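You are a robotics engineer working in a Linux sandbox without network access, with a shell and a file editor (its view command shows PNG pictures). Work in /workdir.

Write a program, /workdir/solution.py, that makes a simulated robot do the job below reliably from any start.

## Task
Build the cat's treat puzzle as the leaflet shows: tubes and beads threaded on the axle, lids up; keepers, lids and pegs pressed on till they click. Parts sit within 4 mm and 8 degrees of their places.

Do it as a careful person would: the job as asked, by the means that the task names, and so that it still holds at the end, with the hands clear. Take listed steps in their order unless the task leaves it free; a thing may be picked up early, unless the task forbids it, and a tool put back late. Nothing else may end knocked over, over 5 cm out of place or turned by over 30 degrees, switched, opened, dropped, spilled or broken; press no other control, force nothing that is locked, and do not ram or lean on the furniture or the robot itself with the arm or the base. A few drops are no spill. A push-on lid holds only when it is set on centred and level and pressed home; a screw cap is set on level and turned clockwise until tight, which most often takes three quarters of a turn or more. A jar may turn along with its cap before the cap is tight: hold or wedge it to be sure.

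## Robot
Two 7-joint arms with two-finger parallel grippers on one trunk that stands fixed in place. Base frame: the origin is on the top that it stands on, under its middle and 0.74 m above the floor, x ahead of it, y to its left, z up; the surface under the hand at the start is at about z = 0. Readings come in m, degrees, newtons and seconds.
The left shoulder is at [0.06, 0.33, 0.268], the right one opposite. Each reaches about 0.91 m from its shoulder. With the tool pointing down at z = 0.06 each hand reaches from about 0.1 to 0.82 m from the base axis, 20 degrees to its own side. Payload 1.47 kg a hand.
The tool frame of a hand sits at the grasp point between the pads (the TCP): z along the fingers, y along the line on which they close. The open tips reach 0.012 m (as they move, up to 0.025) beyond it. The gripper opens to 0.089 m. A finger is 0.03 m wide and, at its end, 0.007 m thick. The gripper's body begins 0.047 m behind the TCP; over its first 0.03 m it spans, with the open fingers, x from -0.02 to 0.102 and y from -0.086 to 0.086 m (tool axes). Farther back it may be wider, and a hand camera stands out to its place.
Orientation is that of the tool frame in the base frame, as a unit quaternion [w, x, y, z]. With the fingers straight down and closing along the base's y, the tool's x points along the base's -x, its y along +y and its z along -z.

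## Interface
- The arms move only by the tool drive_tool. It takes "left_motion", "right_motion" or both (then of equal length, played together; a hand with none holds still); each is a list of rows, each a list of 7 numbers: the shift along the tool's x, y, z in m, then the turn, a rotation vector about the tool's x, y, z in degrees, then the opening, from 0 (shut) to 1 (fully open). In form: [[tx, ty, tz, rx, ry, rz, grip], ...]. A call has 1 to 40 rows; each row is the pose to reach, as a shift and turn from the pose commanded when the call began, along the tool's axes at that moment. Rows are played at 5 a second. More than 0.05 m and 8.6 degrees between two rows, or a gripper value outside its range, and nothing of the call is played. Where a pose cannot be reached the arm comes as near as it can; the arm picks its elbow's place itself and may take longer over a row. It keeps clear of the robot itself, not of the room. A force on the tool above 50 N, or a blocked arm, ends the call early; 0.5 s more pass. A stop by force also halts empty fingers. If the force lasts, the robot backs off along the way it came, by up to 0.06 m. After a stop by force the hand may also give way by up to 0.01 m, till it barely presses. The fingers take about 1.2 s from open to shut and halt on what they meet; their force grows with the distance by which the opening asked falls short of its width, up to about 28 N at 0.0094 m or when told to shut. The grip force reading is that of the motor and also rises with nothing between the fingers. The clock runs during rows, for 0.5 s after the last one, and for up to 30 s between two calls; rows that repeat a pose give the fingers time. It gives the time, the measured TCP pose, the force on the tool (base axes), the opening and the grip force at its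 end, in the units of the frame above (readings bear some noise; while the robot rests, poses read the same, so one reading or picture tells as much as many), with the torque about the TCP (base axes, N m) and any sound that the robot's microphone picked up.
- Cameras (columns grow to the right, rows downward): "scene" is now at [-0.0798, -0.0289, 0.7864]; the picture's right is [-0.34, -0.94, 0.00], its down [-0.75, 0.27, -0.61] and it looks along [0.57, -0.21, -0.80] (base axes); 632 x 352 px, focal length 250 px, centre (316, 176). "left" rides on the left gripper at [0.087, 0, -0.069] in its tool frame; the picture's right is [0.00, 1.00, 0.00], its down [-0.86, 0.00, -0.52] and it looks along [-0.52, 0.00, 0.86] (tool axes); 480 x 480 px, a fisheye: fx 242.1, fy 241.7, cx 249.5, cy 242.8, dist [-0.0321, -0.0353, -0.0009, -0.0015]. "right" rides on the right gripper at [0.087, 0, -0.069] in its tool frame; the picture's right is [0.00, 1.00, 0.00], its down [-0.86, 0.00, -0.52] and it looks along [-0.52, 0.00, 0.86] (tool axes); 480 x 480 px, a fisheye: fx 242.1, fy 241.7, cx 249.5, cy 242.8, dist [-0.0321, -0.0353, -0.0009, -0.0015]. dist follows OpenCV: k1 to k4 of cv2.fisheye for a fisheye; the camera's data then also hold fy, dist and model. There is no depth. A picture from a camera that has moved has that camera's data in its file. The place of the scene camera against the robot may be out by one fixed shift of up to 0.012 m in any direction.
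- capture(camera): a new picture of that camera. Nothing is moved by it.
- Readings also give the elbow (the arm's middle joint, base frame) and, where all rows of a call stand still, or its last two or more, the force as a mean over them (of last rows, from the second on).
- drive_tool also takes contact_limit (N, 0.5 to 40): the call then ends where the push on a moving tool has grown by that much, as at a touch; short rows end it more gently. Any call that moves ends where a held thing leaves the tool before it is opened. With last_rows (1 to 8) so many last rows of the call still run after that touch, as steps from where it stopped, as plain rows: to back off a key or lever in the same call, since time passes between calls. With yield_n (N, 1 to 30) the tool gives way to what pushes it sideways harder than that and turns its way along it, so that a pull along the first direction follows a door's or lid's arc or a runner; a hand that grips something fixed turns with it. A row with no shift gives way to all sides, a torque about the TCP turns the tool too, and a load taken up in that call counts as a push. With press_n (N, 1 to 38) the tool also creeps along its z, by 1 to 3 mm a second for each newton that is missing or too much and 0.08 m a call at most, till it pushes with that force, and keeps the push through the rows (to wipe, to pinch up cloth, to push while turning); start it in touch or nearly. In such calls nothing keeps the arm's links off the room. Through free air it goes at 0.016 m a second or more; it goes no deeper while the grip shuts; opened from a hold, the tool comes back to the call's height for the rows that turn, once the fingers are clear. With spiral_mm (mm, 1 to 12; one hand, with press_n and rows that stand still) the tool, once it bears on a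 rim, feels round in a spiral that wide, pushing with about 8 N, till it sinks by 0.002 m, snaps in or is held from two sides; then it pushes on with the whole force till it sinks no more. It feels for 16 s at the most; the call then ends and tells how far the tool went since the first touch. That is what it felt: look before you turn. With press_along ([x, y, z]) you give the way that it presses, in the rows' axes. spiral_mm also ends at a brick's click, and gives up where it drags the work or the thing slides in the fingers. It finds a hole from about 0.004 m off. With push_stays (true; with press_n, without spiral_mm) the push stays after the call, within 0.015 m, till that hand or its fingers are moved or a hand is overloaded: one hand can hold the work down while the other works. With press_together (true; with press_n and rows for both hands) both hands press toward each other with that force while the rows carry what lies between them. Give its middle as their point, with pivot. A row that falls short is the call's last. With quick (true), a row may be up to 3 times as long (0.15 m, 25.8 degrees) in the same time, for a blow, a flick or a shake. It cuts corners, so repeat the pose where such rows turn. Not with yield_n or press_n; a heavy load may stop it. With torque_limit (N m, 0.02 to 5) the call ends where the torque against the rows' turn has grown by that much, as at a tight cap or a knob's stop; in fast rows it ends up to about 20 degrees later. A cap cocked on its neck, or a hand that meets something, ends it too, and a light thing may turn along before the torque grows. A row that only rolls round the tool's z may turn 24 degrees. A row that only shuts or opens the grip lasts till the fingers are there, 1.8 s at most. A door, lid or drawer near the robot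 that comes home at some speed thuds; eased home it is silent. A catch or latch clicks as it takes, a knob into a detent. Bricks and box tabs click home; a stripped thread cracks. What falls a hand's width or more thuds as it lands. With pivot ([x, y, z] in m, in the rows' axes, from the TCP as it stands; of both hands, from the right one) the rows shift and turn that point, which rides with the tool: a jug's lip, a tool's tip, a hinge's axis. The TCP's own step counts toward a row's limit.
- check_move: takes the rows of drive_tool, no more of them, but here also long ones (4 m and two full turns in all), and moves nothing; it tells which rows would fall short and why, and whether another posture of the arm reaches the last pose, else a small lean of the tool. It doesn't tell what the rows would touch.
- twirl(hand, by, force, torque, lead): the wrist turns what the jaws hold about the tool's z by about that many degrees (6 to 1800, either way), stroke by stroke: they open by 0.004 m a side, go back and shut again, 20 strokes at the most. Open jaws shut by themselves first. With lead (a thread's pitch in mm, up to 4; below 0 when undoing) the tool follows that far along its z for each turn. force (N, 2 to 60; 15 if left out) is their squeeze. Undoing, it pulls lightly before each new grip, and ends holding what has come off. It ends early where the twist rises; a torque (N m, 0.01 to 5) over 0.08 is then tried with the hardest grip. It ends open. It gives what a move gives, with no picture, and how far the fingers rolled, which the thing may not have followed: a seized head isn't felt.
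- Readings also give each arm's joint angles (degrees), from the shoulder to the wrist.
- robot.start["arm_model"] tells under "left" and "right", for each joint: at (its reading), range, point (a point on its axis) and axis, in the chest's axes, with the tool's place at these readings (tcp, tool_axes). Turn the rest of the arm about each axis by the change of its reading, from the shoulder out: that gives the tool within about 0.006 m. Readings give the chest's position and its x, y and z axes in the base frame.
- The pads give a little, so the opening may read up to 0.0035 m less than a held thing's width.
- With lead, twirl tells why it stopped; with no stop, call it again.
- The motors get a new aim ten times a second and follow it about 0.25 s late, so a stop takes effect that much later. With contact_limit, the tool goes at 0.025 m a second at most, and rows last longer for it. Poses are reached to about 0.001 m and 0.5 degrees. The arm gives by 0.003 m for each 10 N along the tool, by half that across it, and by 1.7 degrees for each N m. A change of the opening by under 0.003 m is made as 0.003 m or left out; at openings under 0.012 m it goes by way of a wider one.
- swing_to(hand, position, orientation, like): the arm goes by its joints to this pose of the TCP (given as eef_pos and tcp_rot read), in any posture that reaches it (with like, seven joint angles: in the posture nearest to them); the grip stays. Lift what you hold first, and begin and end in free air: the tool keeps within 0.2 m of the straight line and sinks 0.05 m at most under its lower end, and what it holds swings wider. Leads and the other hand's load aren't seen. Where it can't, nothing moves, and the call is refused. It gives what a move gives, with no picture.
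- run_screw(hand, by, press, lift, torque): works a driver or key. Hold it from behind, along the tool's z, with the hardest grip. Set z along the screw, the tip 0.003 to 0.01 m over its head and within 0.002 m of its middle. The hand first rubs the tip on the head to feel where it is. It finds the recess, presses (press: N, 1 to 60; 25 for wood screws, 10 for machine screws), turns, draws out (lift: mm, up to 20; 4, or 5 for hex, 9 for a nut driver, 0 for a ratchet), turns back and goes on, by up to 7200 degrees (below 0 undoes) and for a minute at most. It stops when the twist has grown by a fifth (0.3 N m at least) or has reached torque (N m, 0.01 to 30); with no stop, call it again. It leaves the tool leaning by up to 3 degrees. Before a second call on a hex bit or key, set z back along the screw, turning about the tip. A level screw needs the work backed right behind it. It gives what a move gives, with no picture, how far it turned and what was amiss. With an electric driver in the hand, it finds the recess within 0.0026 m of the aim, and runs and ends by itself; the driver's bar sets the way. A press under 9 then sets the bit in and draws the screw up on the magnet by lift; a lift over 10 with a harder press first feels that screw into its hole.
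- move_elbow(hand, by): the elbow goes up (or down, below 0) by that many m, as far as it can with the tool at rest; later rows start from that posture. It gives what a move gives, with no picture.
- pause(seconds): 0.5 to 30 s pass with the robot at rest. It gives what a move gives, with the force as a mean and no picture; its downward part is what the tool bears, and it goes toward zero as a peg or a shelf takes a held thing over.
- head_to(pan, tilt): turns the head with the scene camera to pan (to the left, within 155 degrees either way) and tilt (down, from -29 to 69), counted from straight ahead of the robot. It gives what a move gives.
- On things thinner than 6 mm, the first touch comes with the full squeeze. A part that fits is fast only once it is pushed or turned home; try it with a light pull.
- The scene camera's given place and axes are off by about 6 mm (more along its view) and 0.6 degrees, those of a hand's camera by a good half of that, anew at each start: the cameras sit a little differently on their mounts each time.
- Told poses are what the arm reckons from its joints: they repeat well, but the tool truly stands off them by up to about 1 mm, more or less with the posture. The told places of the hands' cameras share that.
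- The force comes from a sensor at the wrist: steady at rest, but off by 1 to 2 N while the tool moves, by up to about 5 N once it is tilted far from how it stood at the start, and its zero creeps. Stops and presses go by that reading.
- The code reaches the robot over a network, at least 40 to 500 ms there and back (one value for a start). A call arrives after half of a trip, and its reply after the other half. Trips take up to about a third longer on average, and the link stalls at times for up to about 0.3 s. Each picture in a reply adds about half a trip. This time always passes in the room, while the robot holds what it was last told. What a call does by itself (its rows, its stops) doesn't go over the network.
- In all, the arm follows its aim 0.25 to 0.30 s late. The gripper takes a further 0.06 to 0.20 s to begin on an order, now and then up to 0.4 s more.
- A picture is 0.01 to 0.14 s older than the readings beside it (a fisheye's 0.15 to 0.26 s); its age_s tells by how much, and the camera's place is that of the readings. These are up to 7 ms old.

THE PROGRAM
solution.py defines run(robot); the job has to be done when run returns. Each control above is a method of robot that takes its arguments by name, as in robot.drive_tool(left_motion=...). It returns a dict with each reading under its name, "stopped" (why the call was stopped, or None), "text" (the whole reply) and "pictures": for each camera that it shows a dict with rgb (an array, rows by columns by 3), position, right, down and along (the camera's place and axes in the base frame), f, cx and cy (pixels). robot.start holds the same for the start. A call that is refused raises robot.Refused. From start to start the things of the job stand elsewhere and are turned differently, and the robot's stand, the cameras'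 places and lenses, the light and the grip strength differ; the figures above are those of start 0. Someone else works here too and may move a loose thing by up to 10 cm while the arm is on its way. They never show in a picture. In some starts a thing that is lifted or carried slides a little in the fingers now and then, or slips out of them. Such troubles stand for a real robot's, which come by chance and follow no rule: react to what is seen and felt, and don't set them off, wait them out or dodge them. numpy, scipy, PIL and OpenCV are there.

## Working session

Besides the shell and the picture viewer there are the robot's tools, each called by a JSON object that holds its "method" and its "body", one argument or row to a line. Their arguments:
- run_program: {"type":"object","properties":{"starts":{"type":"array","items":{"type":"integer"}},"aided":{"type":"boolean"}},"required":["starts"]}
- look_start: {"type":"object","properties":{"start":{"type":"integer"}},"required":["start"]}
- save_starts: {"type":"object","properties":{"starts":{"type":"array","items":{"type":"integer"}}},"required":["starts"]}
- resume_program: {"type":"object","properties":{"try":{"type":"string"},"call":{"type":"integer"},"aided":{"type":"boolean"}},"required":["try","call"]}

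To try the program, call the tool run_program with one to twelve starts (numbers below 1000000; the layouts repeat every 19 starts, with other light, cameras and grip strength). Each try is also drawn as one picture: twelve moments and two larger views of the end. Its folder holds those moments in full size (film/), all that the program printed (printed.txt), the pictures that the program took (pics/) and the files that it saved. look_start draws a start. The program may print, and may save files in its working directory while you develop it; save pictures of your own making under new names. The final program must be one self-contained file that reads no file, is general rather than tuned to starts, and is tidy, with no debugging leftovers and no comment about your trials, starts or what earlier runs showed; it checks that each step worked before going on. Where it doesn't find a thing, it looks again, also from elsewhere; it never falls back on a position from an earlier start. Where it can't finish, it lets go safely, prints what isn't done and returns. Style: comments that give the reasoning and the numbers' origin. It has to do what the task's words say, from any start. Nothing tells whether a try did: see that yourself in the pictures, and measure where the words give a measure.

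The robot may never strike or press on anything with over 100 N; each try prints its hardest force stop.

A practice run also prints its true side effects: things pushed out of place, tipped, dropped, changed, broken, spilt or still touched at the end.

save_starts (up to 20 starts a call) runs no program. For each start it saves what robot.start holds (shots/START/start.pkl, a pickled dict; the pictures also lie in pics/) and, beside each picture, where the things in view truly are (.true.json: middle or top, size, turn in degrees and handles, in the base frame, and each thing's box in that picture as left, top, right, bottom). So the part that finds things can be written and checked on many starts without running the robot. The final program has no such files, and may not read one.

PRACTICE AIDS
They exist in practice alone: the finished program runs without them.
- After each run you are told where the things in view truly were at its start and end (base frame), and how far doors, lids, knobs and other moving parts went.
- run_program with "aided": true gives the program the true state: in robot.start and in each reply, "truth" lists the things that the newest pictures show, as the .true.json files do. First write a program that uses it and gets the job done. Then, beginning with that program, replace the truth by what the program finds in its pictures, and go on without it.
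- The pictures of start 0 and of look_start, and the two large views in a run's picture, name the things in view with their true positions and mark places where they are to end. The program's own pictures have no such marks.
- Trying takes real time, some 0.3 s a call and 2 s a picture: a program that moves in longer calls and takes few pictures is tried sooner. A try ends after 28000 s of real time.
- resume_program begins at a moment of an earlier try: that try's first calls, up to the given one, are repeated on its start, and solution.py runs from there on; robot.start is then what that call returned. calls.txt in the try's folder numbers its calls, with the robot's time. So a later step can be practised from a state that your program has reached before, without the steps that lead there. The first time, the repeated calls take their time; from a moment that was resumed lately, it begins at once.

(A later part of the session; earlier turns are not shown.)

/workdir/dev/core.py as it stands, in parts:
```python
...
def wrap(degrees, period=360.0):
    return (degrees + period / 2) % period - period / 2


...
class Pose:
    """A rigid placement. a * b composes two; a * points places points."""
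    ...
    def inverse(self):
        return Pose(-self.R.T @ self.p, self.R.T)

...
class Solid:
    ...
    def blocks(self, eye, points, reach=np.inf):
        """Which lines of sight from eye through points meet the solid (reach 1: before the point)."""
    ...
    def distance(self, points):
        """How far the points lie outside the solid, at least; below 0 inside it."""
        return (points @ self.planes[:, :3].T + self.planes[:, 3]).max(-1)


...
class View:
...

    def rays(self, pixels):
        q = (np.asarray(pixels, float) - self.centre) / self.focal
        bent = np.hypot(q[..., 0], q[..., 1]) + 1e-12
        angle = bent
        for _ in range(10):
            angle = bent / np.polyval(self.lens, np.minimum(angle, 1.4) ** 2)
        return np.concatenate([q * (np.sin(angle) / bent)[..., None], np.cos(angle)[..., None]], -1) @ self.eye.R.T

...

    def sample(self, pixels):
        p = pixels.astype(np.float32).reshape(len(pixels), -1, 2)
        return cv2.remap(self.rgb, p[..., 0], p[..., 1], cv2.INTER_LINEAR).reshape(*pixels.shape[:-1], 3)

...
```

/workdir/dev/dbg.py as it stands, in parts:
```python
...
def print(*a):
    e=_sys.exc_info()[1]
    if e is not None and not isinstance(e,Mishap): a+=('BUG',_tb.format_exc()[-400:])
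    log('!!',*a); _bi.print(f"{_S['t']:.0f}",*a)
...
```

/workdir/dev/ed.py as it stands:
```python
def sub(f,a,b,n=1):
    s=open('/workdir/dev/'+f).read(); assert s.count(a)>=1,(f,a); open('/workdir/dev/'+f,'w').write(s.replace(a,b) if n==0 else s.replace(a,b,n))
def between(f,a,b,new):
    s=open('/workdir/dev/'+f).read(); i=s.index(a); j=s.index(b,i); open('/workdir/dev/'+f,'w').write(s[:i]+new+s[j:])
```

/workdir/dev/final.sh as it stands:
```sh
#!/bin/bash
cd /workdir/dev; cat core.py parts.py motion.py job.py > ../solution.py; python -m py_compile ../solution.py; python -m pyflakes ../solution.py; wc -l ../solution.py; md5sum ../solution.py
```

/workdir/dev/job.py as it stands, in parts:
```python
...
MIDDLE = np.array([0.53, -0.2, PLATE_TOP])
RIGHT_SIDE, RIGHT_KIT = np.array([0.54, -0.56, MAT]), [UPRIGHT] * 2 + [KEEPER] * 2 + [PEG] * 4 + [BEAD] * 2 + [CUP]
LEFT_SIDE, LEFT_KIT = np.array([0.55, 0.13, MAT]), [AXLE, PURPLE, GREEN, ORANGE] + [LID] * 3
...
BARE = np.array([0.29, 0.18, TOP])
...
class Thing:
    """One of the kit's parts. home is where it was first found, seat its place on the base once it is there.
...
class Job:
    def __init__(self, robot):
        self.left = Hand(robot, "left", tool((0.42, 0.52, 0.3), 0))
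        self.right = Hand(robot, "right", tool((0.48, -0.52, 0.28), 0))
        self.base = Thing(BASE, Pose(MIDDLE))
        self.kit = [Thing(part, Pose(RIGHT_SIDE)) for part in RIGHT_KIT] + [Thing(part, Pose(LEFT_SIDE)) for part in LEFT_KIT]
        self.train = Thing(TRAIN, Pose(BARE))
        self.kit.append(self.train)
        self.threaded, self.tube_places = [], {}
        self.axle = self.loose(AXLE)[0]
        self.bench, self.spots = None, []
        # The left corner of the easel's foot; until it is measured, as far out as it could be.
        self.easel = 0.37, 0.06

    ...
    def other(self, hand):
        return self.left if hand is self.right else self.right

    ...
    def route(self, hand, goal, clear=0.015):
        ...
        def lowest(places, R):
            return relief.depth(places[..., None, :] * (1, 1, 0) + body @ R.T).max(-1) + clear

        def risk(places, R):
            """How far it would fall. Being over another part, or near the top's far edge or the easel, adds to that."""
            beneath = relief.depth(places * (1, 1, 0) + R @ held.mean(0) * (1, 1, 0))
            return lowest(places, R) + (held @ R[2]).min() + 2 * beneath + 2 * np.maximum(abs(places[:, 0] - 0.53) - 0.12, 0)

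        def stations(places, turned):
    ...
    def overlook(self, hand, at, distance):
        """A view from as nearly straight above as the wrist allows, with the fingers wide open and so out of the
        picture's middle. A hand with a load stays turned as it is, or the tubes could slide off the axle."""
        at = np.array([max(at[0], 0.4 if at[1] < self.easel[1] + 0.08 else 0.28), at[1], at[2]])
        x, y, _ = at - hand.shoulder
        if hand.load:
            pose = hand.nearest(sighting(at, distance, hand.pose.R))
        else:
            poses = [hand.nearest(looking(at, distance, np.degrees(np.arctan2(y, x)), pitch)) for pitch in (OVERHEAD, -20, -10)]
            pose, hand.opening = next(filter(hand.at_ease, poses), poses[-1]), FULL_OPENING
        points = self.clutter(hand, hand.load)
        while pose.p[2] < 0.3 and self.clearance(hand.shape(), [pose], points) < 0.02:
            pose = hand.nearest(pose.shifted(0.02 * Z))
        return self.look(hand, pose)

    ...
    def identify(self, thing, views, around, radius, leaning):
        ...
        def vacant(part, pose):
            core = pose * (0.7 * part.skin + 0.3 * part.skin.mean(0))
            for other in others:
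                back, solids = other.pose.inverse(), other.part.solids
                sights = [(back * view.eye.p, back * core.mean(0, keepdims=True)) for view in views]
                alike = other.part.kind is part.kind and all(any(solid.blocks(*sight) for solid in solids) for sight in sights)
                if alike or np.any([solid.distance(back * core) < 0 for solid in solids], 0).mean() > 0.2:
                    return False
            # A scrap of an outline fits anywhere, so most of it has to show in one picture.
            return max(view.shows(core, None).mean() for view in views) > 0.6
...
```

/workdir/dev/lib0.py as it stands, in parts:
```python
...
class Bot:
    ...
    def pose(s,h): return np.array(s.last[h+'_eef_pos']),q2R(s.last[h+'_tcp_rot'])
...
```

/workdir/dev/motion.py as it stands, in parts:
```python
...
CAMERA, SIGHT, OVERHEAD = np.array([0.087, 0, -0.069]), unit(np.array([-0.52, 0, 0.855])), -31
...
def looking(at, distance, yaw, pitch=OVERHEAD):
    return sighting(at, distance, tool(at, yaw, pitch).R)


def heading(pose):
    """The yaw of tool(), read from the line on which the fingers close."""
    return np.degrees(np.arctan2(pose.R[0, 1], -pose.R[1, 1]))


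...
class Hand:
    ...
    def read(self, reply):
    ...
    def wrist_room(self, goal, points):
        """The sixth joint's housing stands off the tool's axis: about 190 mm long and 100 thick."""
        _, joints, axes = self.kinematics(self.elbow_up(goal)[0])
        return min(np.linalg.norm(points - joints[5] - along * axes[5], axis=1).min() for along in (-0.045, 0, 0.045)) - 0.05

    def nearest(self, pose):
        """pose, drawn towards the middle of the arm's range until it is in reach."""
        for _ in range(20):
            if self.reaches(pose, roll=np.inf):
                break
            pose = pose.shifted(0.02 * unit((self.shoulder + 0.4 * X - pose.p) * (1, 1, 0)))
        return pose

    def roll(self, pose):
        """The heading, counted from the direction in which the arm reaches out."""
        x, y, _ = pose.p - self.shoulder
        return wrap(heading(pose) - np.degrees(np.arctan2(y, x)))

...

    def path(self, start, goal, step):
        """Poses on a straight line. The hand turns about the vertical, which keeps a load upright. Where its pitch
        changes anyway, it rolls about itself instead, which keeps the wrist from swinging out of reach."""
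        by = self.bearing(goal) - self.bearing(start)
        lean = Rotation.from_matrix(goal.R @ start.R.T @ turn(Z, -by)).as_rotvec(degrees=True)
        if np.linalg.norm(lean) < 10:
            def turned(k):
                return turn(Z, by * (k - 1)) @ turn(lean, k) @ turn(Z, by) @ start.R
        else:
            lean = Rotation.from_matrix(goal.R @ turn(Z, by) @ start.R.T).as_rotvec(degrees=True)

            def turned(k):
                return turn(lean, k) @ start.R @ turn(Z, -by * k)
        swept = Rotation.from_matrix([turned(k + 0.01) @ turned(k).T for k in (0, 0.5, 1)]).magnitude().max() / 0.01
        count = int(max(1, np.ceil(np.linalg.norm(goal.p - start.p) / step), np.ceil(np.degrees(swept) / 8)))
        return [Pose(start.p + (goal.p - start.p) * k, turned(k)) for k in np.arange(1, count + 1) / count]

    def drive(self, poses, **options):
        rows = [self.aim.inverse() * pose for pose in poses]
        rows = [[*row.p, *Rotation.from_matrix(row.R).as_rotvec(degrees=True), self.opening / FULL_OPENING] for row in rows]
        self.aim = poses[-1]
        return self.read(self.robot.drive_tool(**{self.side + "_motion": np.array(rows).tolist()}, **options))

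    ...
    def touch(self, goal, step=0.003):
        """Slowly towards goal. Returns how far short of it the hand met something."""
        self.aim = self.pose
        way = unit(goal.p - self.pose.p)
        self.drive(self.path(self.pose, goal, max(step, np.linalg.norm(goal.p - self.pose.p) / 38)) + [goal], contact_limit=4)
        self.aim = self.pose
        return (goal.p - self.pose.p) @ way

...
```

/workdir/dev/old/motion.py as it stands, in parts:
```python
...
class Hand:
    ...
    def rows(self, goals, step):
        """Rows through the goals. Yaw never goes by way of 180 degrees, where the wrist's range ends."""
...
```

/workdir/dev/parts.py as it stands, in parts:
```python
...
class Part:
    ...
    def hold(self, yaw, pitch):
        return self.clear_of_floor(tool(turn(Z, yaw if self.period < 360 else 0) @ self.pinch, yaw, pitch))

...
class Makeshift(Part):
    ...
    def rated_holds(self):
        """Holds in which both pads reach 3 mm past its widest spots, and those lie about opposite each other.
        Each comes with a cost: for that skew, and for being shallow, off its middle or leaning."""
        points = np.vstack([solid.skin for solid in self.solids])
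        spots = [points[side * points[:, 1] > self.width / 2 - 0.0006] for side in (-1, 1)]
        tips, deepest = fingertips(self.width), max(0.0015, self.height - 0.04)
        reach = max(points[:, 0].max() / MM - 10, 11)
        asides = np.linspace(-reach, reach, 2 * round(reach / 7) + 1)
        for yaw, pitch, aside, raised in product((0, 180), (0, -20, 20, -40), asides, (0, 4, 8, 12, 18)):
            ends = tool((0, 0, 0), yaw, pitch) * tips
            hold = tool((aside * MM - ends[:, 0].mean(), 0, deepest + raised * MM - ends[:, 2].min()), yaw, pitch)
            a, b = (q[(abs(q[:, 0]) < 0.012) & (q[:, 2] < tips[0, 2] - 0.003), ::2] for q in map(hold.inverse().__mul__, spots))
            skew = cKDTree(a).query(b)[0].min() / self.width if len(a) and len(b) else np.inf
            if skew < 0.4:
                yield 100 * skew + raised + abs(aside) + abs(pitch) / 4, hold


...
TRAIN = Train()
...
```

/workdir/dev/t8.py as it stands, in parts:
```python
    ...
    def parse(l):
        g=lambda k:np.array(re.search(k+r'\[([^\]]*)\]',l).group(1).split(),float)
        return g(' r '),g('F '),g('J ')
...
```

```bash
cd /workdir/dev; python - <<'E'
from ed import *
between('core.py','    def rays(self, pixels):','    def sample(self, pixels):','')
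sub('parts.py','''            a, b = (q[(abs(q[:, 0]) < 0.012) & (q[:, 2] < tips[0, 2] - 0.003), ::2] for q in map(hold.inverse().__mul__, spots))
''','''            in_hand = [hold.inverse() * side for side in spots]
            a, b = (q[(abs(q[:, 0]) < 0.012) & (q[:, 2] < tips[0, 2] - 0.003), ::2] for q in in_hand)
''')
sub('motion.py','''        return min(np.linalg.norm(points - joints[5] - along * axes[5], axis=1).min() for along in (-0.045, 0, 0.045)) - 0.05
''','''        housing = joints[5] + np.outer((-0.045, 0, 0.045), axes[5])
        return np.linalg.norm(points - housing[:, None], axis=-1).min() - 0.05
''')
sub('motion.py','''        self.drive(self.path(self.pose, goal, max(step, np.linalg.norm(goal.p - self.pose.p) / 38)) + [goal], contact_limit=4)
''','''        # All of it has to fit into one call's 40 rows.
        step = max(step, np.linalg.norm(goal.p - self.pose.p) / 38)
        self.drive(self.path(self.pose, goal, step) + [goal], contact_limit=4)
''')
sub('job.py','''        self.kit = [Thing(part, Pose(RIGHT_SIDE)) for part in RIGHT_KIT] + [Thing(part, Pose(LEFT_SIDE)) for part in LEFT_KIT]
        self.train = Thing(TRAIN, Pose(BARE))
        self.kit.append(self.train)
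''','''        self.train = Thing(TRAIN, Pose(BARE))
        self.kit = [Thing(part, Pose(RIGHT_SIDE)) for part in RIGHT_KIT]
        self.kit += [Thing(part, Pose(LEFT_SIDE)) for part in LEFT_KIT] + [self.train]
''')
sub('job.py','''            return lowest(places, R) + (held @ R[2]).min() + 2 * beneath + 2 * np.maximum(abs(places[:, 0] - 0.53) - 0.12, 0)
''','''            outlying = np.maximum(abs(places[:, 0] - MIDDLE[0]) - 0.12, 0)
            return lowest(places, R) + (held @ R[2]).min() + 2 * beneath + 2 * outlying
''')
sub('job.py','''            poses = [hand.nearest(looking(at, distance, np.degrees(np.arctan2(y, x)), pitch)) for pitch in (OVERHEAD, -20, -10)]
''','''            poses = [hand.nearest(looking(at, distance, hand.outwards(at), pitch)) for pitch in (OVERHEAD, -20, -10)]
''')
sub('job.py','''        x, y, _ = at - hand.shoulder
''','')
between('motion.py','    def roll(self, pose):','    def path(self, start, goal, step):','''    def outwards(self, p):
        """The direction in which the arm reaches out to p."""
        x, y, _ = p - self.shoulder
        return np.degrees(np.arctan2(y, x))

    def roll(self, pose):
        return wrap(heading(pose) - self.outwards(pose.p))

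    def bearing(self, pose):
        """The heading, counted so that it never jumps within the wrist's range."""
        return self.outwards(pose.p) + self.roll(pose)

''')
sub('job.py','''                alike = other.part.kind is part.kind and all(any(solid.blocks(*sight) for solid in solids) for sight in sights)
                if alike or np.any([solid.distance(back * core) < 0 for solid in solids], 0).mean() > 0.2:
''','''                in_line = all(any(solid.blocks(*sight) for solid in solids) for sight in sights)
                shared = np.any([solid.distance(back * core) < 0 for solid in solids], 0).mean()
                if shared > 0.2 or in_line and other.part.kind is part.kind:
''')
E
sed -i 's/ python -m pyflakes ..\/solution.py;/ python lint.py;/' final.sh; cat > lint.py <<'E'
import ast,re,builtins,symtable
src=open('/workdir/solution.py').read(); t=ast.parse(src)
names=[n.name for n in ast.walk(t) if isinstance(n,(ast.FunctionDef,ast.ClassDef))]+[x.id for n in t.body if isinstance(n,ast.Assign) for tg in n.targets for x in ast.walk(tg) if isinstance(x,ast.Name)]
names+=[a.asname or a.name for n in t.body if isinstance(n,(ast.Import,ast.ImportFrom)) for a in n.names]
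used={x.id for x in ast.walk(t) if isinstance(x,ast.Name) and isinstance(x.ctx,ast.Load)}|{x.attr for x in ast.walk(t) if isinstance(x,ast.Attribute) and isinstance(x.ctx,ast.Load)}
print('unused:',[n for n in set(names)|{x.attr for x in ast.walk(t) if isinstance(x,ast.Attribute)} if n not in used and not n.startswith('__')])
for f in ast.walk(t):
    if isinstance(f,ast.FunctionDef):
        st={x.id for x in ast.walk(f) if isinstance(x,ast.Name) and isinstance(x.ctx,ast.Store)}|{a.arg for a in f.args.args}; ld={x.id for x in ast.walk(f) if isinstance(x,ast.Name) and isinstance(x.ctx,ast.Load)}
        if st-ld-{'_','self'}: print(f.name,st-ld-{'_','self'})
top=symtable.symtable(src,'s','exec'); G={s.get_name() for s in top.get_symbols() if s.is_assigned() or s.is_imported()}|set(dir(builtins))
def walk(tb):
    for s in tb.get_symbols():
        if s.is_global() and s.is_referenced() and s.get_name() not in G: print('undefined',tb.get_name(),s.get_name())
    for c in tb.get_children(): walk(c)
walk(top); print('longest line',max(map(len,src.splitlines())))
E
./final.sh; cd ..; python -c "import solution"; rm -rf __pycache__
```

```text
unused: ['run']
find {'leaning', 'count'}
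find {'leaning'}
longest line 124
1974 ../solution.py
e92be7077f85fb4c16ca7f51062c536c  ../solution.py
```

{"method": "run_program", "body": {
  "starts": [1000,1001,1002,1003,1004,1005,1006,1007,1008,1009,1010,1011]
}}

```text
start 1000: the program ran to its end; ended at 2238 s after 1018 calls; force stops 0; side effects: none; picture: runs/065_start1000/film.png
truly, at the start (base frame, m): cat puzzle base middle [0.514, -0.214, 0.021], turned 113.0 degrees; upright middle [0.445, -0.635, 0.072], turned 90.0 degrees; upright middle [0.525, -0.635, 0.072], turned -90.0 degrees; axle middle [0.547, 0.025, 0.023], turned 2.0 degrees; orange treat tube middle [0.543, 0.105, 0.052], turned 92.0 degrees; green treat tube middle [0.443, 0.101, 0.052], turned 92.0 degrees; purple treat tube middle [0.643, 0.109, 0.052], turned 92.0 degrees; spacer bead middle [0.635, -0.645, 0.018], turned 90.0 degrees; spacer bead middle [0.635, -0.585, 0.018], turned 90.0 degrees; paw cup middle [0.635, -0.495, 0.025], turned 90.0 degrees; axle keeper middle [0.445, -0.565, 0.016], turned 90.0 degrees; axle keeper middle [0.525, -0.565, 0.016], turned 90.0 degrees; tube lid middle [0.639, 0.199, 0.015], turned 92.0 degrees; tube lid middle [0.539, 0.195, 0.015], turned 92.0 degrees; tube lid middle [0.44, 0.191, 0.015], turned 92.0 degrees; maze peg middle [0.435, -0.51, 0.03], turned 90.0 degrees
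truly, at the end (base frame, m): cat puzzle base middle [0.514, -0.214, 0.021], turned 113.0 degrees; upright middle [0.512, -0.339, 0.079], turned 113.0 degrees; upright middle [0.424, -0.126, 0.079], turned -67.0 degrees; orange treat tube middle [0.498, -0.301, 0.104], turned 113.0 degrees; green treat tube middle [0.467, -0.229, 0.104], turned 113.0 degrees; purple treat tube middle [0.438, -0.16, 0.104], turned 113.0 degrees; paw cup middle [0.634, -0.495, 0.025], turned 90.0 degrees; axle keeper middle [0.424, -0.126, 0.144], turned 112.0 degrees; axle keeper middle [0.512, -0.338, 0.144], turned 113.0 degrees; tube lid middle [0.544, 0.105, 0.015], turned -180.0 degrees; tube lid middle [0.467, -0.229, 0.148], turned -66.0 degrees; tube lid middle [0.497, -0.301, 0.148], turned 113.0 degrees; maze peg middle [0.434, -0.509, 0.03], turned 90.0 degrees; maze peg middle [0.455, -0.457, 0.03], turned 90.0 degrees; maze peg middle [0.494, -0.51, 0.03], turned 90.0 degrees; maze peg middle [0.515, -0.458, 0.03], turned 90.0 degrees
centre_axle: the axle doesn't stand out evenly
fit_keeper: the base's place stays in doubt
fit_lid: the lid is not where it seemed to be, or out of reach
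fit_lid: the lid is not where it seemed to be, or out of reach
fit_lid: the lid is not where it seemed to be, or out of reach
fit_lid: the lid is not where it seemed to be, or out of reach
fit_lid: the lid is not where it seemed to be, or out of reach
fit_lid: the lid is not where it seemed to be, or out of reach
fit_lid: the lid is not where it seemed to be, or out of reach
fit_lid: the lid is not where it seemed to be, or out of reach
fit_lid: the lid is not where it seemed to be, or out of reach
fit_lid: the lid is not where it seemed to be, or out of reach
fit_lid: the lid is not where it seemed to be, or out of reach
fit_lid: the lid is not where it seemed to be, or out of reach
Not done: lid on the purple tube, peg 1, peg 2, peg 3, peg 4, cup, finding all parts in their places at the end

start 1001: the program ran to its end; ended at 1445 s after 699 calls; force stops 0; side effects: none; picture: runs/065_start1001/film.png
truly, at the start (base frame, m): cat puzzle base middle [0.558, -0.203, 0.021], turned 89.0 degrees; upright middle [0.445, -0.635, 0.072], turned 90.0 degrees; upright middle [0.525, -0.635, 0.072], turned -90.0 degrees; axle middle [0.541, 0.021, 0.023], turned 1.0 degrees; orange treat tube middle [0.541, 0.101, 0.052], turned 91.0 degrees; green treat tube middle [0.441, 0.1, 0.052], turned 91.0 degrees; purple treat tube middle [0.641, 0.102, 0.052], turned 91.0 degrees; spacer bead middle [0.635, -0.645, 0.018], turned 90.0 degrees; spacer bead middle [0.635, -0.585, 0.018], turned 90.0 degrees; paw cup middle [0.635, -0.495, 0.025], turned 90.0 degrees; axle keeper middle [0.445, -0.565, 0.016], turned 90.0 degrees; axle keeper middle [0.525, -0.565, 0.016], turned 90.0 degrees; tube lid middle [0.64, 0.192, 0.015], turned 91.0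 degrees; tube lid middle [0.54, 0.191, 0.015], turned 91.0 degrees; tube lid middle [0.44, 0.19, 0.015], turned 91.0 degrees; maze peg middle [0.435, -0.51, 0.03], turned 90.0 degrees
truly, at the end (base frame, m): cat puzzle base middle [0.557, -0.203, 0.021], turned 89.0 degrees; upright middle [0.505, -0.317, 0.079], turned 89.0 degrees; upright middle [0.509, -0.087, 0.079], turned -91.0 degrees; orange treat tube middle [0.506, -0.277, 0.104], turned 89.0 degrees; green treat tube middle [0.507, -0.202, 0.104], turned 89.0 degrees; purple treat tube middle [0.508, -0.126, 0.104], turned 89.0 degrees; paw cup middle [0.611, -0.103, 0.032], turned 89.0 degrees; axle keeper middle [0.509, -0.087, 0.144], turned 89.0 degrees; axle keeper middle [0.505, -0.317, 0.144], turned 89.0 degrees; tube lid middle [0.508, -0.126, 0.148], turned -90.0 degrees; tube lid middle [0.507, -0.202, 0.148], turned -90.0 degrees; tube lid middle [0.506, -0.277, 0.148], turned 90.0 degrees; maze peg middle [0.592, -0.275, 0.038], turned 89.0 degrees; maze peg middle [0.625, -0.228, 0.037], turned 89.0 degrees; maze peg middle [0.623, -0.324, 0.037], turned 89.0 degrees; maze peg middle [0.594, -0.179, 0.037], turned 89.0 degrees
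The puzzle is built.

start 1002: the program ran to its end; ended at 1650 s after 783 calls; force stops 0; side effects: none; picture: runs/065_start1002/film.png
truly, at the start (base frame, m): cat puzzle base middle [0.531, -0.146, 0.021], turned 107.0 degrees; upright middle [0.445, -0.585, 0.072], turned 90.0 degrees; upright middle [0.525, -0.585, 0.072], turned -90.0 degrees; axle middle [0.584, 0.08, 0.023], turned 0.0 degrees; orange treat tube middle [0.584, 0.16, 0.052], turned 90.0 degrees; green treat tube middle [0.484, 0.16, 0.052], turned 90.0 degrees; purple treat tube middle [0.684, 0.16, 0.052], turned 90.0 degrees; spacer bead middle [0.635, -0.595, 0.018], turned 90.0 degrees; spacer bead middle [0.635, -0.535, 0.018], turned 90.0 degrees; paw cup middle [0.635, -0.445, 0.025], turned 90.0 degrees; axle keeper middle [0.445, -0.515, 0.016], turned 90.0 degrees; axle keeper middle [0.525, -0.515, 0.016], turned 90.0 degrees; tube lid middle [0.684, 0.25, 0.015], turned 90.0 degrees; tube lid middle [0.584, 0.25, 0.015], turned 90.0 degrees; tube lid middle [0.484, 0.25, 0.015], turned 90.0 degrees; maze peg middle [0.435, -0.46, 0.03], turned 90.0 degrees
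truly, at the end (base frame, m): cat puzzle base middle [0.618, -0.182, 0.021], turned 105.0 degrees; upright middle [0.601, -0.306, 0.079], turned 105.0 degrees; upright middle [0.54, -0.084, 0.079], turned -75.0 degrees; orange treat tube middle [0.591, -0.268, 0.104], turned 105.0 degrees; green treat tube middle [0.571, -0.195, 0.104], turned 105.0 degrees; purple treat tube middle [0.551, -0.122, 0.104], turned 105.0 degrees; spacer bead middle [0.561, -0.159, 0.124], turned 15.0 degrees; paw cup middle [0.642, -0.072, 0.032], turned 106.0 degrees; axle keeper middle [0.601, -0.306, 0.144], turned 105.0 degrees; axle keeper middle [0.54, -0.084, 0.144], turned 105.0 degrees; tube lid middle [0.551, -0.122, 0.148], turned 105.0 degrees; tube lid middle [0.571, -0.195, 0.148], turned -74.0 degrees; tube lid middle [0.591, -0.268, 0.148], turned -75.0 degrees; maze peg middle [0.715, -0.28, 0.037], turned 105.0 degrees; maze peg middle [0.69, -0.187, 0.037], turned 105.0 degrees; maze peg middle [0.672, -0.242, 0.037], turned 105.0 degrees
set_out: the views of the base don't agree
The puzzle is built.

start 1003: the program ran to its end; ended at 1696 s after 731 calls; force stops 0; side effects: none; picture: runs/065_start1003/film.png
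truly, at the start (base frame, m): cat puzzle base middle [0.509, -0.192, 0.021], turned 94.0 degrees; upright middle [0.445, -0.635, 0.072], turned 90.0 degrees; upright middle [0.525, -0.635, 0.072], turned -90.0 degrees; axle middle [0.54, 0.034, 0.023], turned -8.0 degrees; orange treat tube middle [0.551, 0.114, 0.052], turned 82.0 degrees; green treat tube middle [0.452, 0.127, 0.052], turned 82.0 degrees; purple treat tube middle [0.65, 0.1, 0.052], turned 82.0 degrees; spacer bead middle [0.635, -0.645, 0.018], turned 90.0 degrees; spacer bead middle [0.635, -0.585, 0.018], turned 90.0 degrees; paw cup middle [0.635, -0.495, 0.025], turned 90.0 degrees; axle keeper middle [0.445, -0.565, 0.016], turned 90.0 degrees; axle keeper middle [0.525, -0.565, 0.016], turned 90.0 degrees; tube lid middle [0.663, 0.189, 0.015], turned 82.0 degrees; tube lid middle [0.564, 0.203, 0.015], turned 82.0 degrees; tube lid middle [0.465, 0.217, 0.015], turned 82.0 degrees; maze peg middle [0.435, -0.51, 0.03], turned 90.0 degrees
truly, at the end (base frame, m): cat puzzle base middle [0.509, -0.192, 0.021], turned 94.0 degrees; upright middle [0.468, -0.31, 0.079], turned 94.0 degrees; upright middle [0.45, -0.081, 0.079], turned -86.0 degrees; orange treat tube middle [0.466, -0.27, 0.104], turned 94.0 degrees; green treat tube middle [0.46, -0.195, 0.104], turned 94.0 degrees; purple treat tube middle [0.454, -0.119, 0.104], turned 94.0 degrees; paw cup middle [0.552, -0.088, 0.032], turned 95.0 degrees; axle keeper middle [0.45, -0.081, 0.144], turned 94.0 degrees; axle keeper middle [0.468, -0.31, 0.144], turned 94.0 degrees; tube lid middle [0.454, -0.119, 0.148], turned 94.0 degrees; tube lid middle [0.46, -0.195, 0.148], turned 94.0 degrees; tube lid middle [0.466, -0.27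, 0.148], turned 95.0 degrees; maze peg middle [0.55, -0.261, 0.037], turned 94.0 degrees; maze peg middle [0.579, -0.211, 0.037], turned 94.0 degrees; maze peg middle [0.586, -0.307, 0.038], turned 95.0 degrees; maze peg middle [0.543, -0.166, 0.037], turned 94.0 degrees
fit_lid: the lid slipped out of the fingers
fit_lid: the right arm was stopped on its way
The puzzle is built.

start 1004: the program ran to its end; ended at 1441 s after 709 calls; force stops 0; side effects: none; picture: runs/065_start1004/film.png
truly, at the start (base frame, m): cat puzzle base middle [0.522, -0.225, 0.021], turned 89.0 degrees; upright middle [0.445, -0.635, 0.072], turned 90.0 degrees; upright middle [0.525, -0.635, 0.072], turned -90.0 degrees; axle middle [0.583, 0.045, 0.023], turned 2.0 degrees; orange treat tube middle [0.58, 0.125, 0.052], turned 92.0 degrees; green treat tube middle [0.48, 0.121, 0.052], turned 92.0 degrees; purple treat tube middle [0.68, 0.128, 0.052], turned 92.0 degrees; spacer bead middle [0.635, -0.645, 0.018], turned 90.0 degrees; spacer bead middle [0.635, -0.585, 0.018], turned 90.0 degrees; paw cup middle [0.635, -0.495, 0.025], turned 90.0 degrees; axle keeper middle [0.445, -0.565, 0.016], turned 90.0 degrees; axle keeper middle [0.525, -0.565, 0.016], turned 90.0 degrees; tube lid middle [0.677, 0.218, 0.015], turned 92.0 degrees; tube lid middle [0.577, 0.215, 0.015], turned 92.0 degrees; tube lid middle [0.477, 0.211, 0.015], turned 92.0 degrees; maze peg middle [0.435, -0.51, 0.03], turned 90.0 degrees
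truly, at the end (base frame, m): cat puzzle base middle [0.521, -0.225, 0.021], turned 89.0 degrees; upright middle [0.469, -0.339, 0.079], turned 89.0 degrees; upright middle [0.473, -0.109, 0.079], turned -91.0 degrees; orange treat tube middle [0.47, -0.301, 0.104], turned 89.0 degrees; green treat tube middle [0.471, -0.225, 0.104], turned 89.0 degrees; purple treat tube middle [0.472, -0.149, 0.104], turned 89.0 degrees; spacer bead middle [0.471, -0.263, 0.124], turned 179.0 degrees; paw cup middle [0.574, -0.125, 0.032], turned 89.0 degrees; axle keeper middle [0.469, -0.339, 0.144], turned 89.0 degrees; axle keeper middle [0.473, -0.109, 0.144], turned 89.0 degrees; tube lid middle [0.472, -0.149, 0.148], turned -91.0 degrees; tube lid middle [0.471, -0.225, 0.148], turned -91.0 degrees; tube lid middle [0.47, -0.301, 0.148], turned 90.0 degrees; maze peg middle [0.555, -0.298, 0.037], turned 89.0 degrees; maze peg middle [0.589, -0.25, 0.038], turned 89.0 degrees; maze peg middle [0.587, -0.346, 0.037], turned 89.0 degrees
centre_axle: the axle doesn't stand out evenly
The puzzle is built.

start 1005: the program ran to its end; ended at 1560 s after 752 calls; force stops 0; side effects: none; picture: runs/065_start1005/film.png
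truly, at the start (base frame, m): cat puzzle base middle [0.563, -0.22, 0.021], turned 69.0 degrees; upright middle [0.445, -0.635, 0.072], turned 90.0 degrees; upright middle [0.525, -0.635, 0.072], turned -90.0 degrees; axle middle [0.574, 0.04, 0.023], turned -2.0 degrees; orange treat tube middle [0.576, 0.12, 0.052], turned 88.0 degrees; green treat tube middle [0.476, 0.122, 0.052], turned 88.0 degrees; purple treat tube middle [0.676, 0.117, 0.052], turned 88.0 degrees; spacer bead middle [0.635, -0.645, 0.018], turned 90.0 degrees; spacer bead middle [0.635, -0.585, 0.018], turned 90.0 degrees; paw cup middle [0.635, -0.495, 0.025], turned 90.0 degrees; axle keeper middle [0.445, -0.565, 0.016], turned 90.0 degrees; axle keeper middle [0.525, -0.565, 0.016], turned 90.0 degrees; tube lid middle [0.679, 0.207, 0.015], turned 88.0 degrees; tube lid middle [0.579, 0.21, 0.015], turned 88.0 degrees; tube lid middle [0.479, 0.212, 0.015], turned 88.0 degrees; maze peg middle [0.435, -0.51, 0.03], turned 90.0 degrees
truly, at the end (base frame, m): cat puzzle base middle [0.563, -0.22, 0.021], turned 69.0 degrees; upright middle [0.475, -0.31, 0.079], turned 69.0 degrees; upright middle [0.558, -0.095, 0.079], turned -111.0 degrees; orange treat tube middle [0.491, -0.272, 0.104], turned 69.0 degrees; green treat tube middle [0.518, -0.201, 0.104], turned 69.0 degrees; purple treat tube middle [0.545, -0.13, 0.104], turned 69.0 degrees; spacer bead middle [0.531, -0.166, 0.124], turned 159.0 degrees; spacer bead middle [0.504, -0.236, 0.124], turned -21.0 degrees; paw cup middle [0.647, -0.144, 0.032], turned 69.0 degrees; axle keeper middle [0.558, -0.095, 0.144], turned 69.0 degrees; axle keeper middle [0.475, -0.31, 0.144], turned 69.0 degrees; tube lid middle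 [0.545, -0.13, 0.148], turned 69.0 degrees; tube lid middle [0.518, -0.201, 0.148], turned 68.0 degrees; tube lid middle [0.491, -0.272, 0.148], turned 69.0 degrees; maze peg middle [0.571, -0.3, 0.037], turned 69.0 degrees; maze peg middle [0.618, -0.267, 0.037], turned 69.0 degrees
fit_upright: the upright is not where it seemed to be
The puzzle is built.

start 1006: the program ran to its end; ended at 1857 s after 864 calls; force stops 1, the hardest at 50 N; side effects: none; picture: runs/065_start1006/film.png
truly, at the start (base frame, m): cat puzzle base middle [0.527, -0.243, 0.021], turned 85.0 degrees; upright middle [0.445, -0.635, 0.072], turned 90.0 degrees; upright middle [0.525, -0.635, 0.072], turned -90.0 degrees; axle middle [0.521, 0.046, 0.023], turned -6.0 degrees; orange treat tube middle [0.53, 0.125, 0.052], turned 84.0 degrees; green treat tube middle [0.431, 0.136, 0.052], turned 84.0 degrees; purple treat tube middle [0.63, 0.114, 0.052], turned 84.0 degrees; spacer bead middle [0.635, -0.645, 0.018], turned 90.0 degrees; spacer bead middle [0.635, -0.585, 0.018], turned 90.0 degrees; paw cup middle [0.635, -0.495, 0.025], turned 90.0 degrees; axle keeper middle [0.445, -0.565, 0.016], turned 90.0 degrees; axle keeper middle [0.525, -0.565, 0.016], turned 90.0 degrees; tube lid middle [0.64, 0.204, 0.015], turned 84.0 degrees; tube lid middle [0.54, 0.215, 0.015], turned 84.0 degrees; tube lid middle [0.441, 0.226, 0.015], turned 84.0 degrees; maze peg middle [0.435, -0.51, 0.03], turned 90.0 degrees
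truly, at the end (base frame, m): cat puzzle base middle [0.527, -0.243, 0.021], turned 85.0 degrees; upright middle [0.468, -0.353, 0.079], turned 85.0 degrees; upright middle [0.486, -0.124, 0.079], turned -94.0 degrees; orange treat tube middle [0.472, -0.314, 0.104], turned 85.0 degrees; green treat tube middle [0.478, -0.237, 0.104], turned 85.0 degrees; purple treat tube middle [0.484, -0.161, 0.104], turned 85.0 degrees; spacer bead middle [0.475, -0.275, 0.124], turned -5.0 degrees; paw cup middle [0.586, -0.147, 0.032], turned 86.0 degrees; axle keeper middle [0.486, -0.124, 0.144], turned 86.0 degrees; axle keeper middle [0.468, -0.353, 0.144], turned 86.0 degrees; tube lid middle [0.484, -0.161, 0.148], turned 85.0 degrees; tube lid middle [0.478, -0.237, 0.148], turned 85.0 degrees; tube lid middle [0.472, -0.314, 0.148], turned 85.0 degrees; maze peg middle [0.557, -0.317, 0.037], turned 85.0 degrees; maze peg middle [0.592, -0.272, 0.037], turned 86.0 degrees; maze peg middle [0.585, -0.368, 0.037], turned 85.0 degrees
hang_axle: the threaded axle has slid in the fingers
fit_lid: the lid is not where it seemed to be, or out of reach
The puzzle is built.

start 1007: the program ran to its end; ended at 2115 s after 979 calls; force stops 0; side effects: none; picture: runs/065_start1007/film.png
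truly, at the start (base frame, m): cat puzzle base middle [0.542, -0.225, 0.021], turned 108.0 degrees; upright middle [0.454, -0.643, 0.072], turned 94.0 degrees; upright middle [0.534, -0.638, 0.072], turned -86.0 degrees; axle middle [0.548, 0.026, 0.023], turned 5.0 degrees; orange treat tube middle [0.541, 0.106, 0.052], turned 95.0 degrees; green treat tube middle [0.442, 0.097, 0.052], turned 95.0 degrees; purple treat tube middle [0.641, 0.115, 0.052], turned 95.0 degrees; spacer bead middle [0.644, -0.64, 0.018], turned 94.0 degrees; spacer bead middle [0.64, -0.581, 0.018], turned 94.0 degrees; paw cup middle [0.635, -0.491, 0.025], turned 94.0 degrees; axle keeper middle [0.45, -0.573, 0.016], turned 94.0 degrees; axle keeper middle [0.529, -0.568, 0.016], turned 94.0 degrees; tube lid middle [0.633, 0.204, 0.015], turned 95.0 degrees; tube lid middle [0.534, 0.196, 0.015], turned 95.0 degrees; tube lid middle [0.434, 0.187, 0.015], turned 95.0 degrees; maze peg middle [0.436, -0.519, 0.03], turned 94.0 degrees
truly, at the end (base frame, m): cat puzzle base middle [0.54, -0.226, 0.021], turned 108.0 degrees; upright middle [0.528, -0.351, 0.079], turned 108.0 degrees; upright middle [0.457, -0.132, 0.079], turned -72.0 degrees; orange treat tube middle [0.516, -0.313, 0.104], turned 108.0 degrees; green treat tube middle [0.492, -0.241, 0.104], turned 108.0 degrees; purple treat tube middle [0.469, -0.17, 0.104], turned 108.0 degrees; spacer bead middle [0.481, -0.205, 0.124], turned -162.0 degrees; paw cup middle [0.635, -0.491, 0.025], turned 94.0 degrees; axle keeper middle [0.528, -0.351, 0.144], turned 108.0 degrees; axle keeper middle [0.457, -0.132, 0.144], turned 108.0 degrees; tube lid middle [0.634, 0.204, 0.015], turned 95.0 degrees; tube lid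 middle [0.663, 0.114, 0.015], turned 180.0 degrees; tube lid middle [0.516, -0.312, 0.148], turned 108.0 degrees; maze peg middle [0.436, -0.519, 0.03], turned 94.0 degrees; maze peg middle [0.453, -0.466, 0.03], turned 94.0 degrees; maze peg middle [0.496, -0.515, 0.03], turned 94.0 degrees
fit_lid: the lid slipped out of the fingers
fit_lid: the lid is not where it seemed to be, or out of reach
fit_lid: the lid is not where it seemed to be, or out of reach
fit_lid: the lid is not where it seemed to be, or out of reach
fit_lid: the lid is not where it seemed to be, or out of reach
fit_lid: the lid is not where it seemed to be, or out of reach
fit_lid: the lid is not where it seemed to be, or out of reach
fit_lid: the lid is not where it seemed to be, or out of reach
fit_lid: the lid slipped out of the fingers
fit_lid: the lid slipped out of the fingers
Not done: lid on the green tube, lid on the purple tube, peg 1, peg 2, peg 3, peg 4, cup, finding all parts in their places at the end

start 1008: the program ran to its end; ended at 1473 s after 718 calls; force stops 0; side effects: none; picture: runs/065_start1008/film.png
truly, at the start (base frame, m): cat puzzle base middle [0.516, -0.246, 0.021], turned 105.0 degrees; upright middle [0.445, -0.635, 0.072], turned 90.0 degrees; upright middle [0.525, -0.635, 0.072], turned -90.0 degrees; axle middle [0.575, 0.022, 0.023], turned -3.0 degrees; orange treat tube middle [0.579, 0.102, 0.052], turned 87.0 degrees; green treat tube middle [0.479, 0.107, 0.052], turned 87.0 degrees; purple treat tube middle [0.679, 0.098, 0.052], turned 87.0 degrees; spacer bead middle [0.635, -0.645, 0.018], turned 90.0 degrees; spacer bead middle [0.635, -0.585, 0.018], turned 90.0 degrees; paw cup middle [0.635, -0.495, 0.025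], turned 90.0 degrees; axle keeper middle [0.445, -0.565, 0.016], turned 90.0 degrees; axle keeper middle [0.525, -0.565, 0.016], turned 90.0 degrees; tube lid middle [0.683, 0.187, 0.015], turned 87.0 degrees; tube lid middle [0.583, 0.192, 0.015], turned 87.0 degrees; tube lid middle [0.483, 0.197, 0.015], turned 87.0 degrees; maze peg middle [0.435, -0.51, 0.03], turned 90.0 degrees
truly, at the end (base frame, m): cat puzzle base middle [0.516, -0.246, 0.021], turned 105.0 degrees; upright middle [0.498, -0.37, 0.079], turned 105.0 degrees; upright middle [0.438, -0.148, 0.079], turned -75.0 degrees; orange treat tube middle [0.488, -0.331, 0.104], turned 105.0 degrees; green treat tube middle [0.468, -0.259, 0.104], turned 105.0 degrees; purple treat tube middle [0.448, -0.185, 0.104], turned 105.0 degrees; paw cup middle [0.54, -0.136, 0.032], turned 105.0 degrees; axle keeper middle [0.498, -0.37, 0.144], turned 105.0 degrees; axle keeper middle [0.438, -0.148, 0.144], turned 105.0 degrees; tube lid middle [0.448, -0.185, 0.148], turned 106.0 degrees; tube lid middle [0.468, -0.259, 0.148], turned 106.0 degrees; tube lid middle [0.488, -0.331, 0.148], turned 107.0 degrees; maze peg middle [0.569, -0.306, 0.037], turned 104.0 degrees; maze peg middle [0.586, -0.252, 0.038], turned 83.0 degrees; maze peg middle [0.613, -0.344, 0.037], turned 105.0 degrees; maze peg middle [0.545, -0.213, 0.037], turned 105.0 degrees
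The puzzle is built.

start 1009: the program ran to its end; ended at 1702 s after 820 calls; force stops 0; side effects: none; picture: runs/065_start1009/film.png
truly, at the start (base frame, m): cat puzzle base middle [0.5, -0.199, 0.021], turned 105.0 degrees; upright middle [0.45, -0.628, 0.072], turned 96.0 degrees; upright middle [0.529, -0.62, 0.072], turned -84.0 degrees; axle middle [0.564, 0.044, 0.023], turned 9.0 degrees; orange treat tube middle [0.552, 0.124, 0.052], turned 99.0 degrees; green treat tube middle [0.453, 0.109, 0.052], turned 99.0 degrees; purple treat tube middle [0.651, 0.139, 0.052], turned 99.0 degrees; spacer bead middle [0.64, -0.619, 0.018], turned 96.0 degrees; spacer bead middle [0.634, -0.559, 0.018], turned 96.0 degrees; paw cup middle [0.624, -0.47, 0.025], turned 96.0 degrees; axle keeper middle [0.442, -0.559, 0.016], turned 96.0 degrees; axle keeper middle [0.522, -0.551, 0.016], turned 96.0 degrees; tube lid middle [0.637, 0.228, 0.015], turned 99.0 degrees; tube lid middle [0.538, 0.213, 0.015], turned 99.0 degrees; tube lid middle [0.44, 0.198, 0.015], turned 99.0 degrees; maze peg middle [0.427, -0.505, 0.03], turned 96.0 degrees
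truly, at the end (base frame, m): cat puzzle base middle [0.5, -0.2, 0.021], turned 104.0 degrees; upright middle [0.48, -0.323, 0.079], turned 104.0 degrees; upright middle [0.423, -0.101, 0.079], turned -76.0 degrees; orange treat tube middle [0.471, -0.285, 0.104], turned 104.0 degrees; green treat tube middle [0.452, -0.211, 0.104], turned 104.0 degrees; purple treat tube middle [0.433, -0.137, 0.104], turned 104.0 degrees; spacer bead middle [0.442, -0.174, 0.124], turned 14.0 degrees; spacer bead middle [0.462, -0.248, 0.124], turned 15.0 degrees; paw cup middle [0.525, -0.09, 0.032], turned 111.0 degrees; axle keeper middle [0.48, -0.323, 0.144], turned 104.0 degrees; axle keeper middle [0.423, -0.101, 0.144], turned 104.0 degrees; tube lid middle [0.433, -0.137, 0.148], turned -76.0 degrees; tube lid middle [0.452, -0.211, 0.148], turned -74.0 degrees; tube lid middle [0.471, -0.285, 0.148], turned 104.0 degrees; maze peg middle [0.553, -0.26, 0.037], turned 110.0 degrees; maze peg middle [0.572, -0.206, 0.037], turned 111.0 degrees
fit_upright: the upright has slid in the fingers
thread_bead: the bead slipped out of the fingers
thread_bead: the bead slipped out of the fingers
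fit_keeper: the keeper is not where it seemed to be, or out of reach
The puzzle is built.

start 1010: the program ran to its end; ended at 1618 s after 811 calls; force stops 0; side effects: none; picture: runs/065_start1010/film.png
truly, at the start (base frame, m): cat puzzle base middle [0.53, -0.244, 0.021], turned 92.0 degrees; upright middle [0.445, -0.635, 0.072], turned 90.0 degrees; upright middle [0.525, -0.635, 0.072], turned -90.0 degrees; axle middle [0.567, 0.022, 0.023], turned -3.0 degrees; orange treat tube middle [0.57, 0.102, 0.052], turned 87.0 degrees; green treat tube middle [0.471, 0.106, 0.052], turned 87.0 degrees; purple treat tube middle [0.67, 0.097, 0.052], turned 87.0 degrees; spacer bead middle [0.635, -0.645, 0.018], turned 90.0 degrees; spacer bead middle [0.635, -0.585, 0.018], turned 90.0 degrees; paw cup middle [0.635, -0.495, 0.025], turned 90.0 degrees; axle keeper middle [0.445, -0.565, 0.016], turned 90.0 degrees; axle keeper middle [0.525, -0.565, 0.016], turned 90.0 degrees; tube lid middle [0.674, 0.187, 0.015], turned 87.0 degrees; tube lid middle [0.574, 0.192, 0.015], turned 87.0 degrees; tube lid middle [0.474, 0.196, 0.015], turned 87.0 degrees; maze peg middle [0.435, -0.51, 0.03], turned 90.0 degrees
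truly, at the end (base frame, m): cat puzzle base middle [0.53, -0.244, 0.021], turned 91.0 degrees; upright middle [0.483, -0.36, 0.079], turned 91.0 degrees; upright middle [0.477, -0.13, 0.079], turned -89.0 degrees; orange treat tube middle [0.483, -0.321, 0.104], turned 91.0 degrees; green treat tube middle [0.481, -0.245, 0.104], turned 91.0 degrees; purple treat tube middle [0.479, -0.167, 0.104], turned 91.0 degrees; paw cup middle [0.579, -0.142, 0.032], turned 91.0 degrees; axle keeper middle [0.477, -0.13, 0.144], turned 92.0 degrees; axle keeper middle [0.483, -0.36, 0.144], turned 92.0 degrees; tube lid middle [0.479, -0.167, 0.148], turned 89.0 degrees; tube lid middle [0.481, -0.245, 0.148], turned 90.0 degrees; tube lid middle [0.483, -0.321, 0.148], turned 89.0 degrees; maze peg middle [0.568, -0.315, 0.037], turned 92.0 degrees; maze peg middle [0.598, -0.266, 0.037], turned 92.0 degrees; maze peg middle [0.601, -0.362, 0.037], turned 92.0 degrees; maze peg middle [0.566, -0.219, 0.037], turned 91.0 degrees
fit_upright: the upright has slid in the fingers
fit_upright: the upright slipped out of the fingers
hang_axle: the threaded axle has slid in the fingers
The puzzle is built.

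start 1011: the program ran to its end; ended at 1558 s after 711 calls; force stops 0; side effects: none; picture: runs/065_start1011/film.png
truly, at the start (base frame, m): cat puzzle base middle [0.554, -0.227, 0.021], turned 76.0 degrees; upright middle [0.445, -0.634, 0.072], turned 89.0 degrees; upright middle [0.525, -0.636, 0.072], turned -91.0 degrees; axle middle [0.568, 0.029, 0.023], turned 3.0 degrees; orange treat tube middle [0.564, 0.109, 0.052], turned 93.0 degrees; green treat tube middle [0.464, 0.103, 0.052], turned 93.0 degrees; purple treat tube middle [0.664, 0.114, 0.052], turned 93.0 degrees; spacer bead middle [0.634, -0.649, 0.018], turned 89.0 degrees; spacer bead middle [0.636, -0.589, 0.018], turned 89.0 degrees; paw cup middle [0.638, -0.499, 0.025], turned 89.0 degrees; axle keeper middle [0.447, -0.564, 0.016], turned 89.0 degrees; axle keeper middle [0.527, -0.566, 0.016], turned 89.0 degrees; tube lid middle [0.659, 0.204, 0.015], turned 93.0 degrees; tube lid middle [0.559, 0.199, 0.015], turned 93.0 degrees; tube lid middle [0.459, 0.193, 0.015], turned 93.0 degrees; maze peg middle [0.438, -0.509, 0.03], turned 89.0 degrees
truly, at the end (base frame, m): cat puzzle base middle [0.554, -0.227, 0.021], turned 76.0 degrees; upright middle [0.478, -0.326, 0.079], turned 76.0 degrees; upright middle [0.533, -0.103, 0.079], turned -103.0 degrees; orange treat tube middle [0.488, -0.287, 0.104], turned 76.0 degrees; green treat tube middle [0.506, -0.214, 0.104], turned 76.0 degrees; purple treat tube middle [0.524, -0.141, 0.104], turned 76.0 degrees; spacer bead middle [0.497, -0.251, 0.124], turned -14.0 degrees; paw cup middle [0.628, -0.142, 0.032], turned 75.0 degrees; axle keeper middle [0.533, -0.103, 0.144], turned 77.0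 degrees; axle keeper middle [0.478, -0.326, 0.144], turned 76.0 degrees; tube lid middle [0.524, -0.141, 0.148], turned -104.0 degrees; tube lid middle [0.506, -0.214, 0.148], turned -104.0 degrees; tube lid middle [0.488, -0.287, 0.148], turned 76.0 degrees; maze peg middle [0.614, -0.266, 0.038], turned 74.0 degrees; maze peg middle [0.572, -0.305, 0.037], turned 74.0 degrees; maze peg middle [0.591, -0.359, 0.037], turned 75.0 degrees
The puzzle is built.
```

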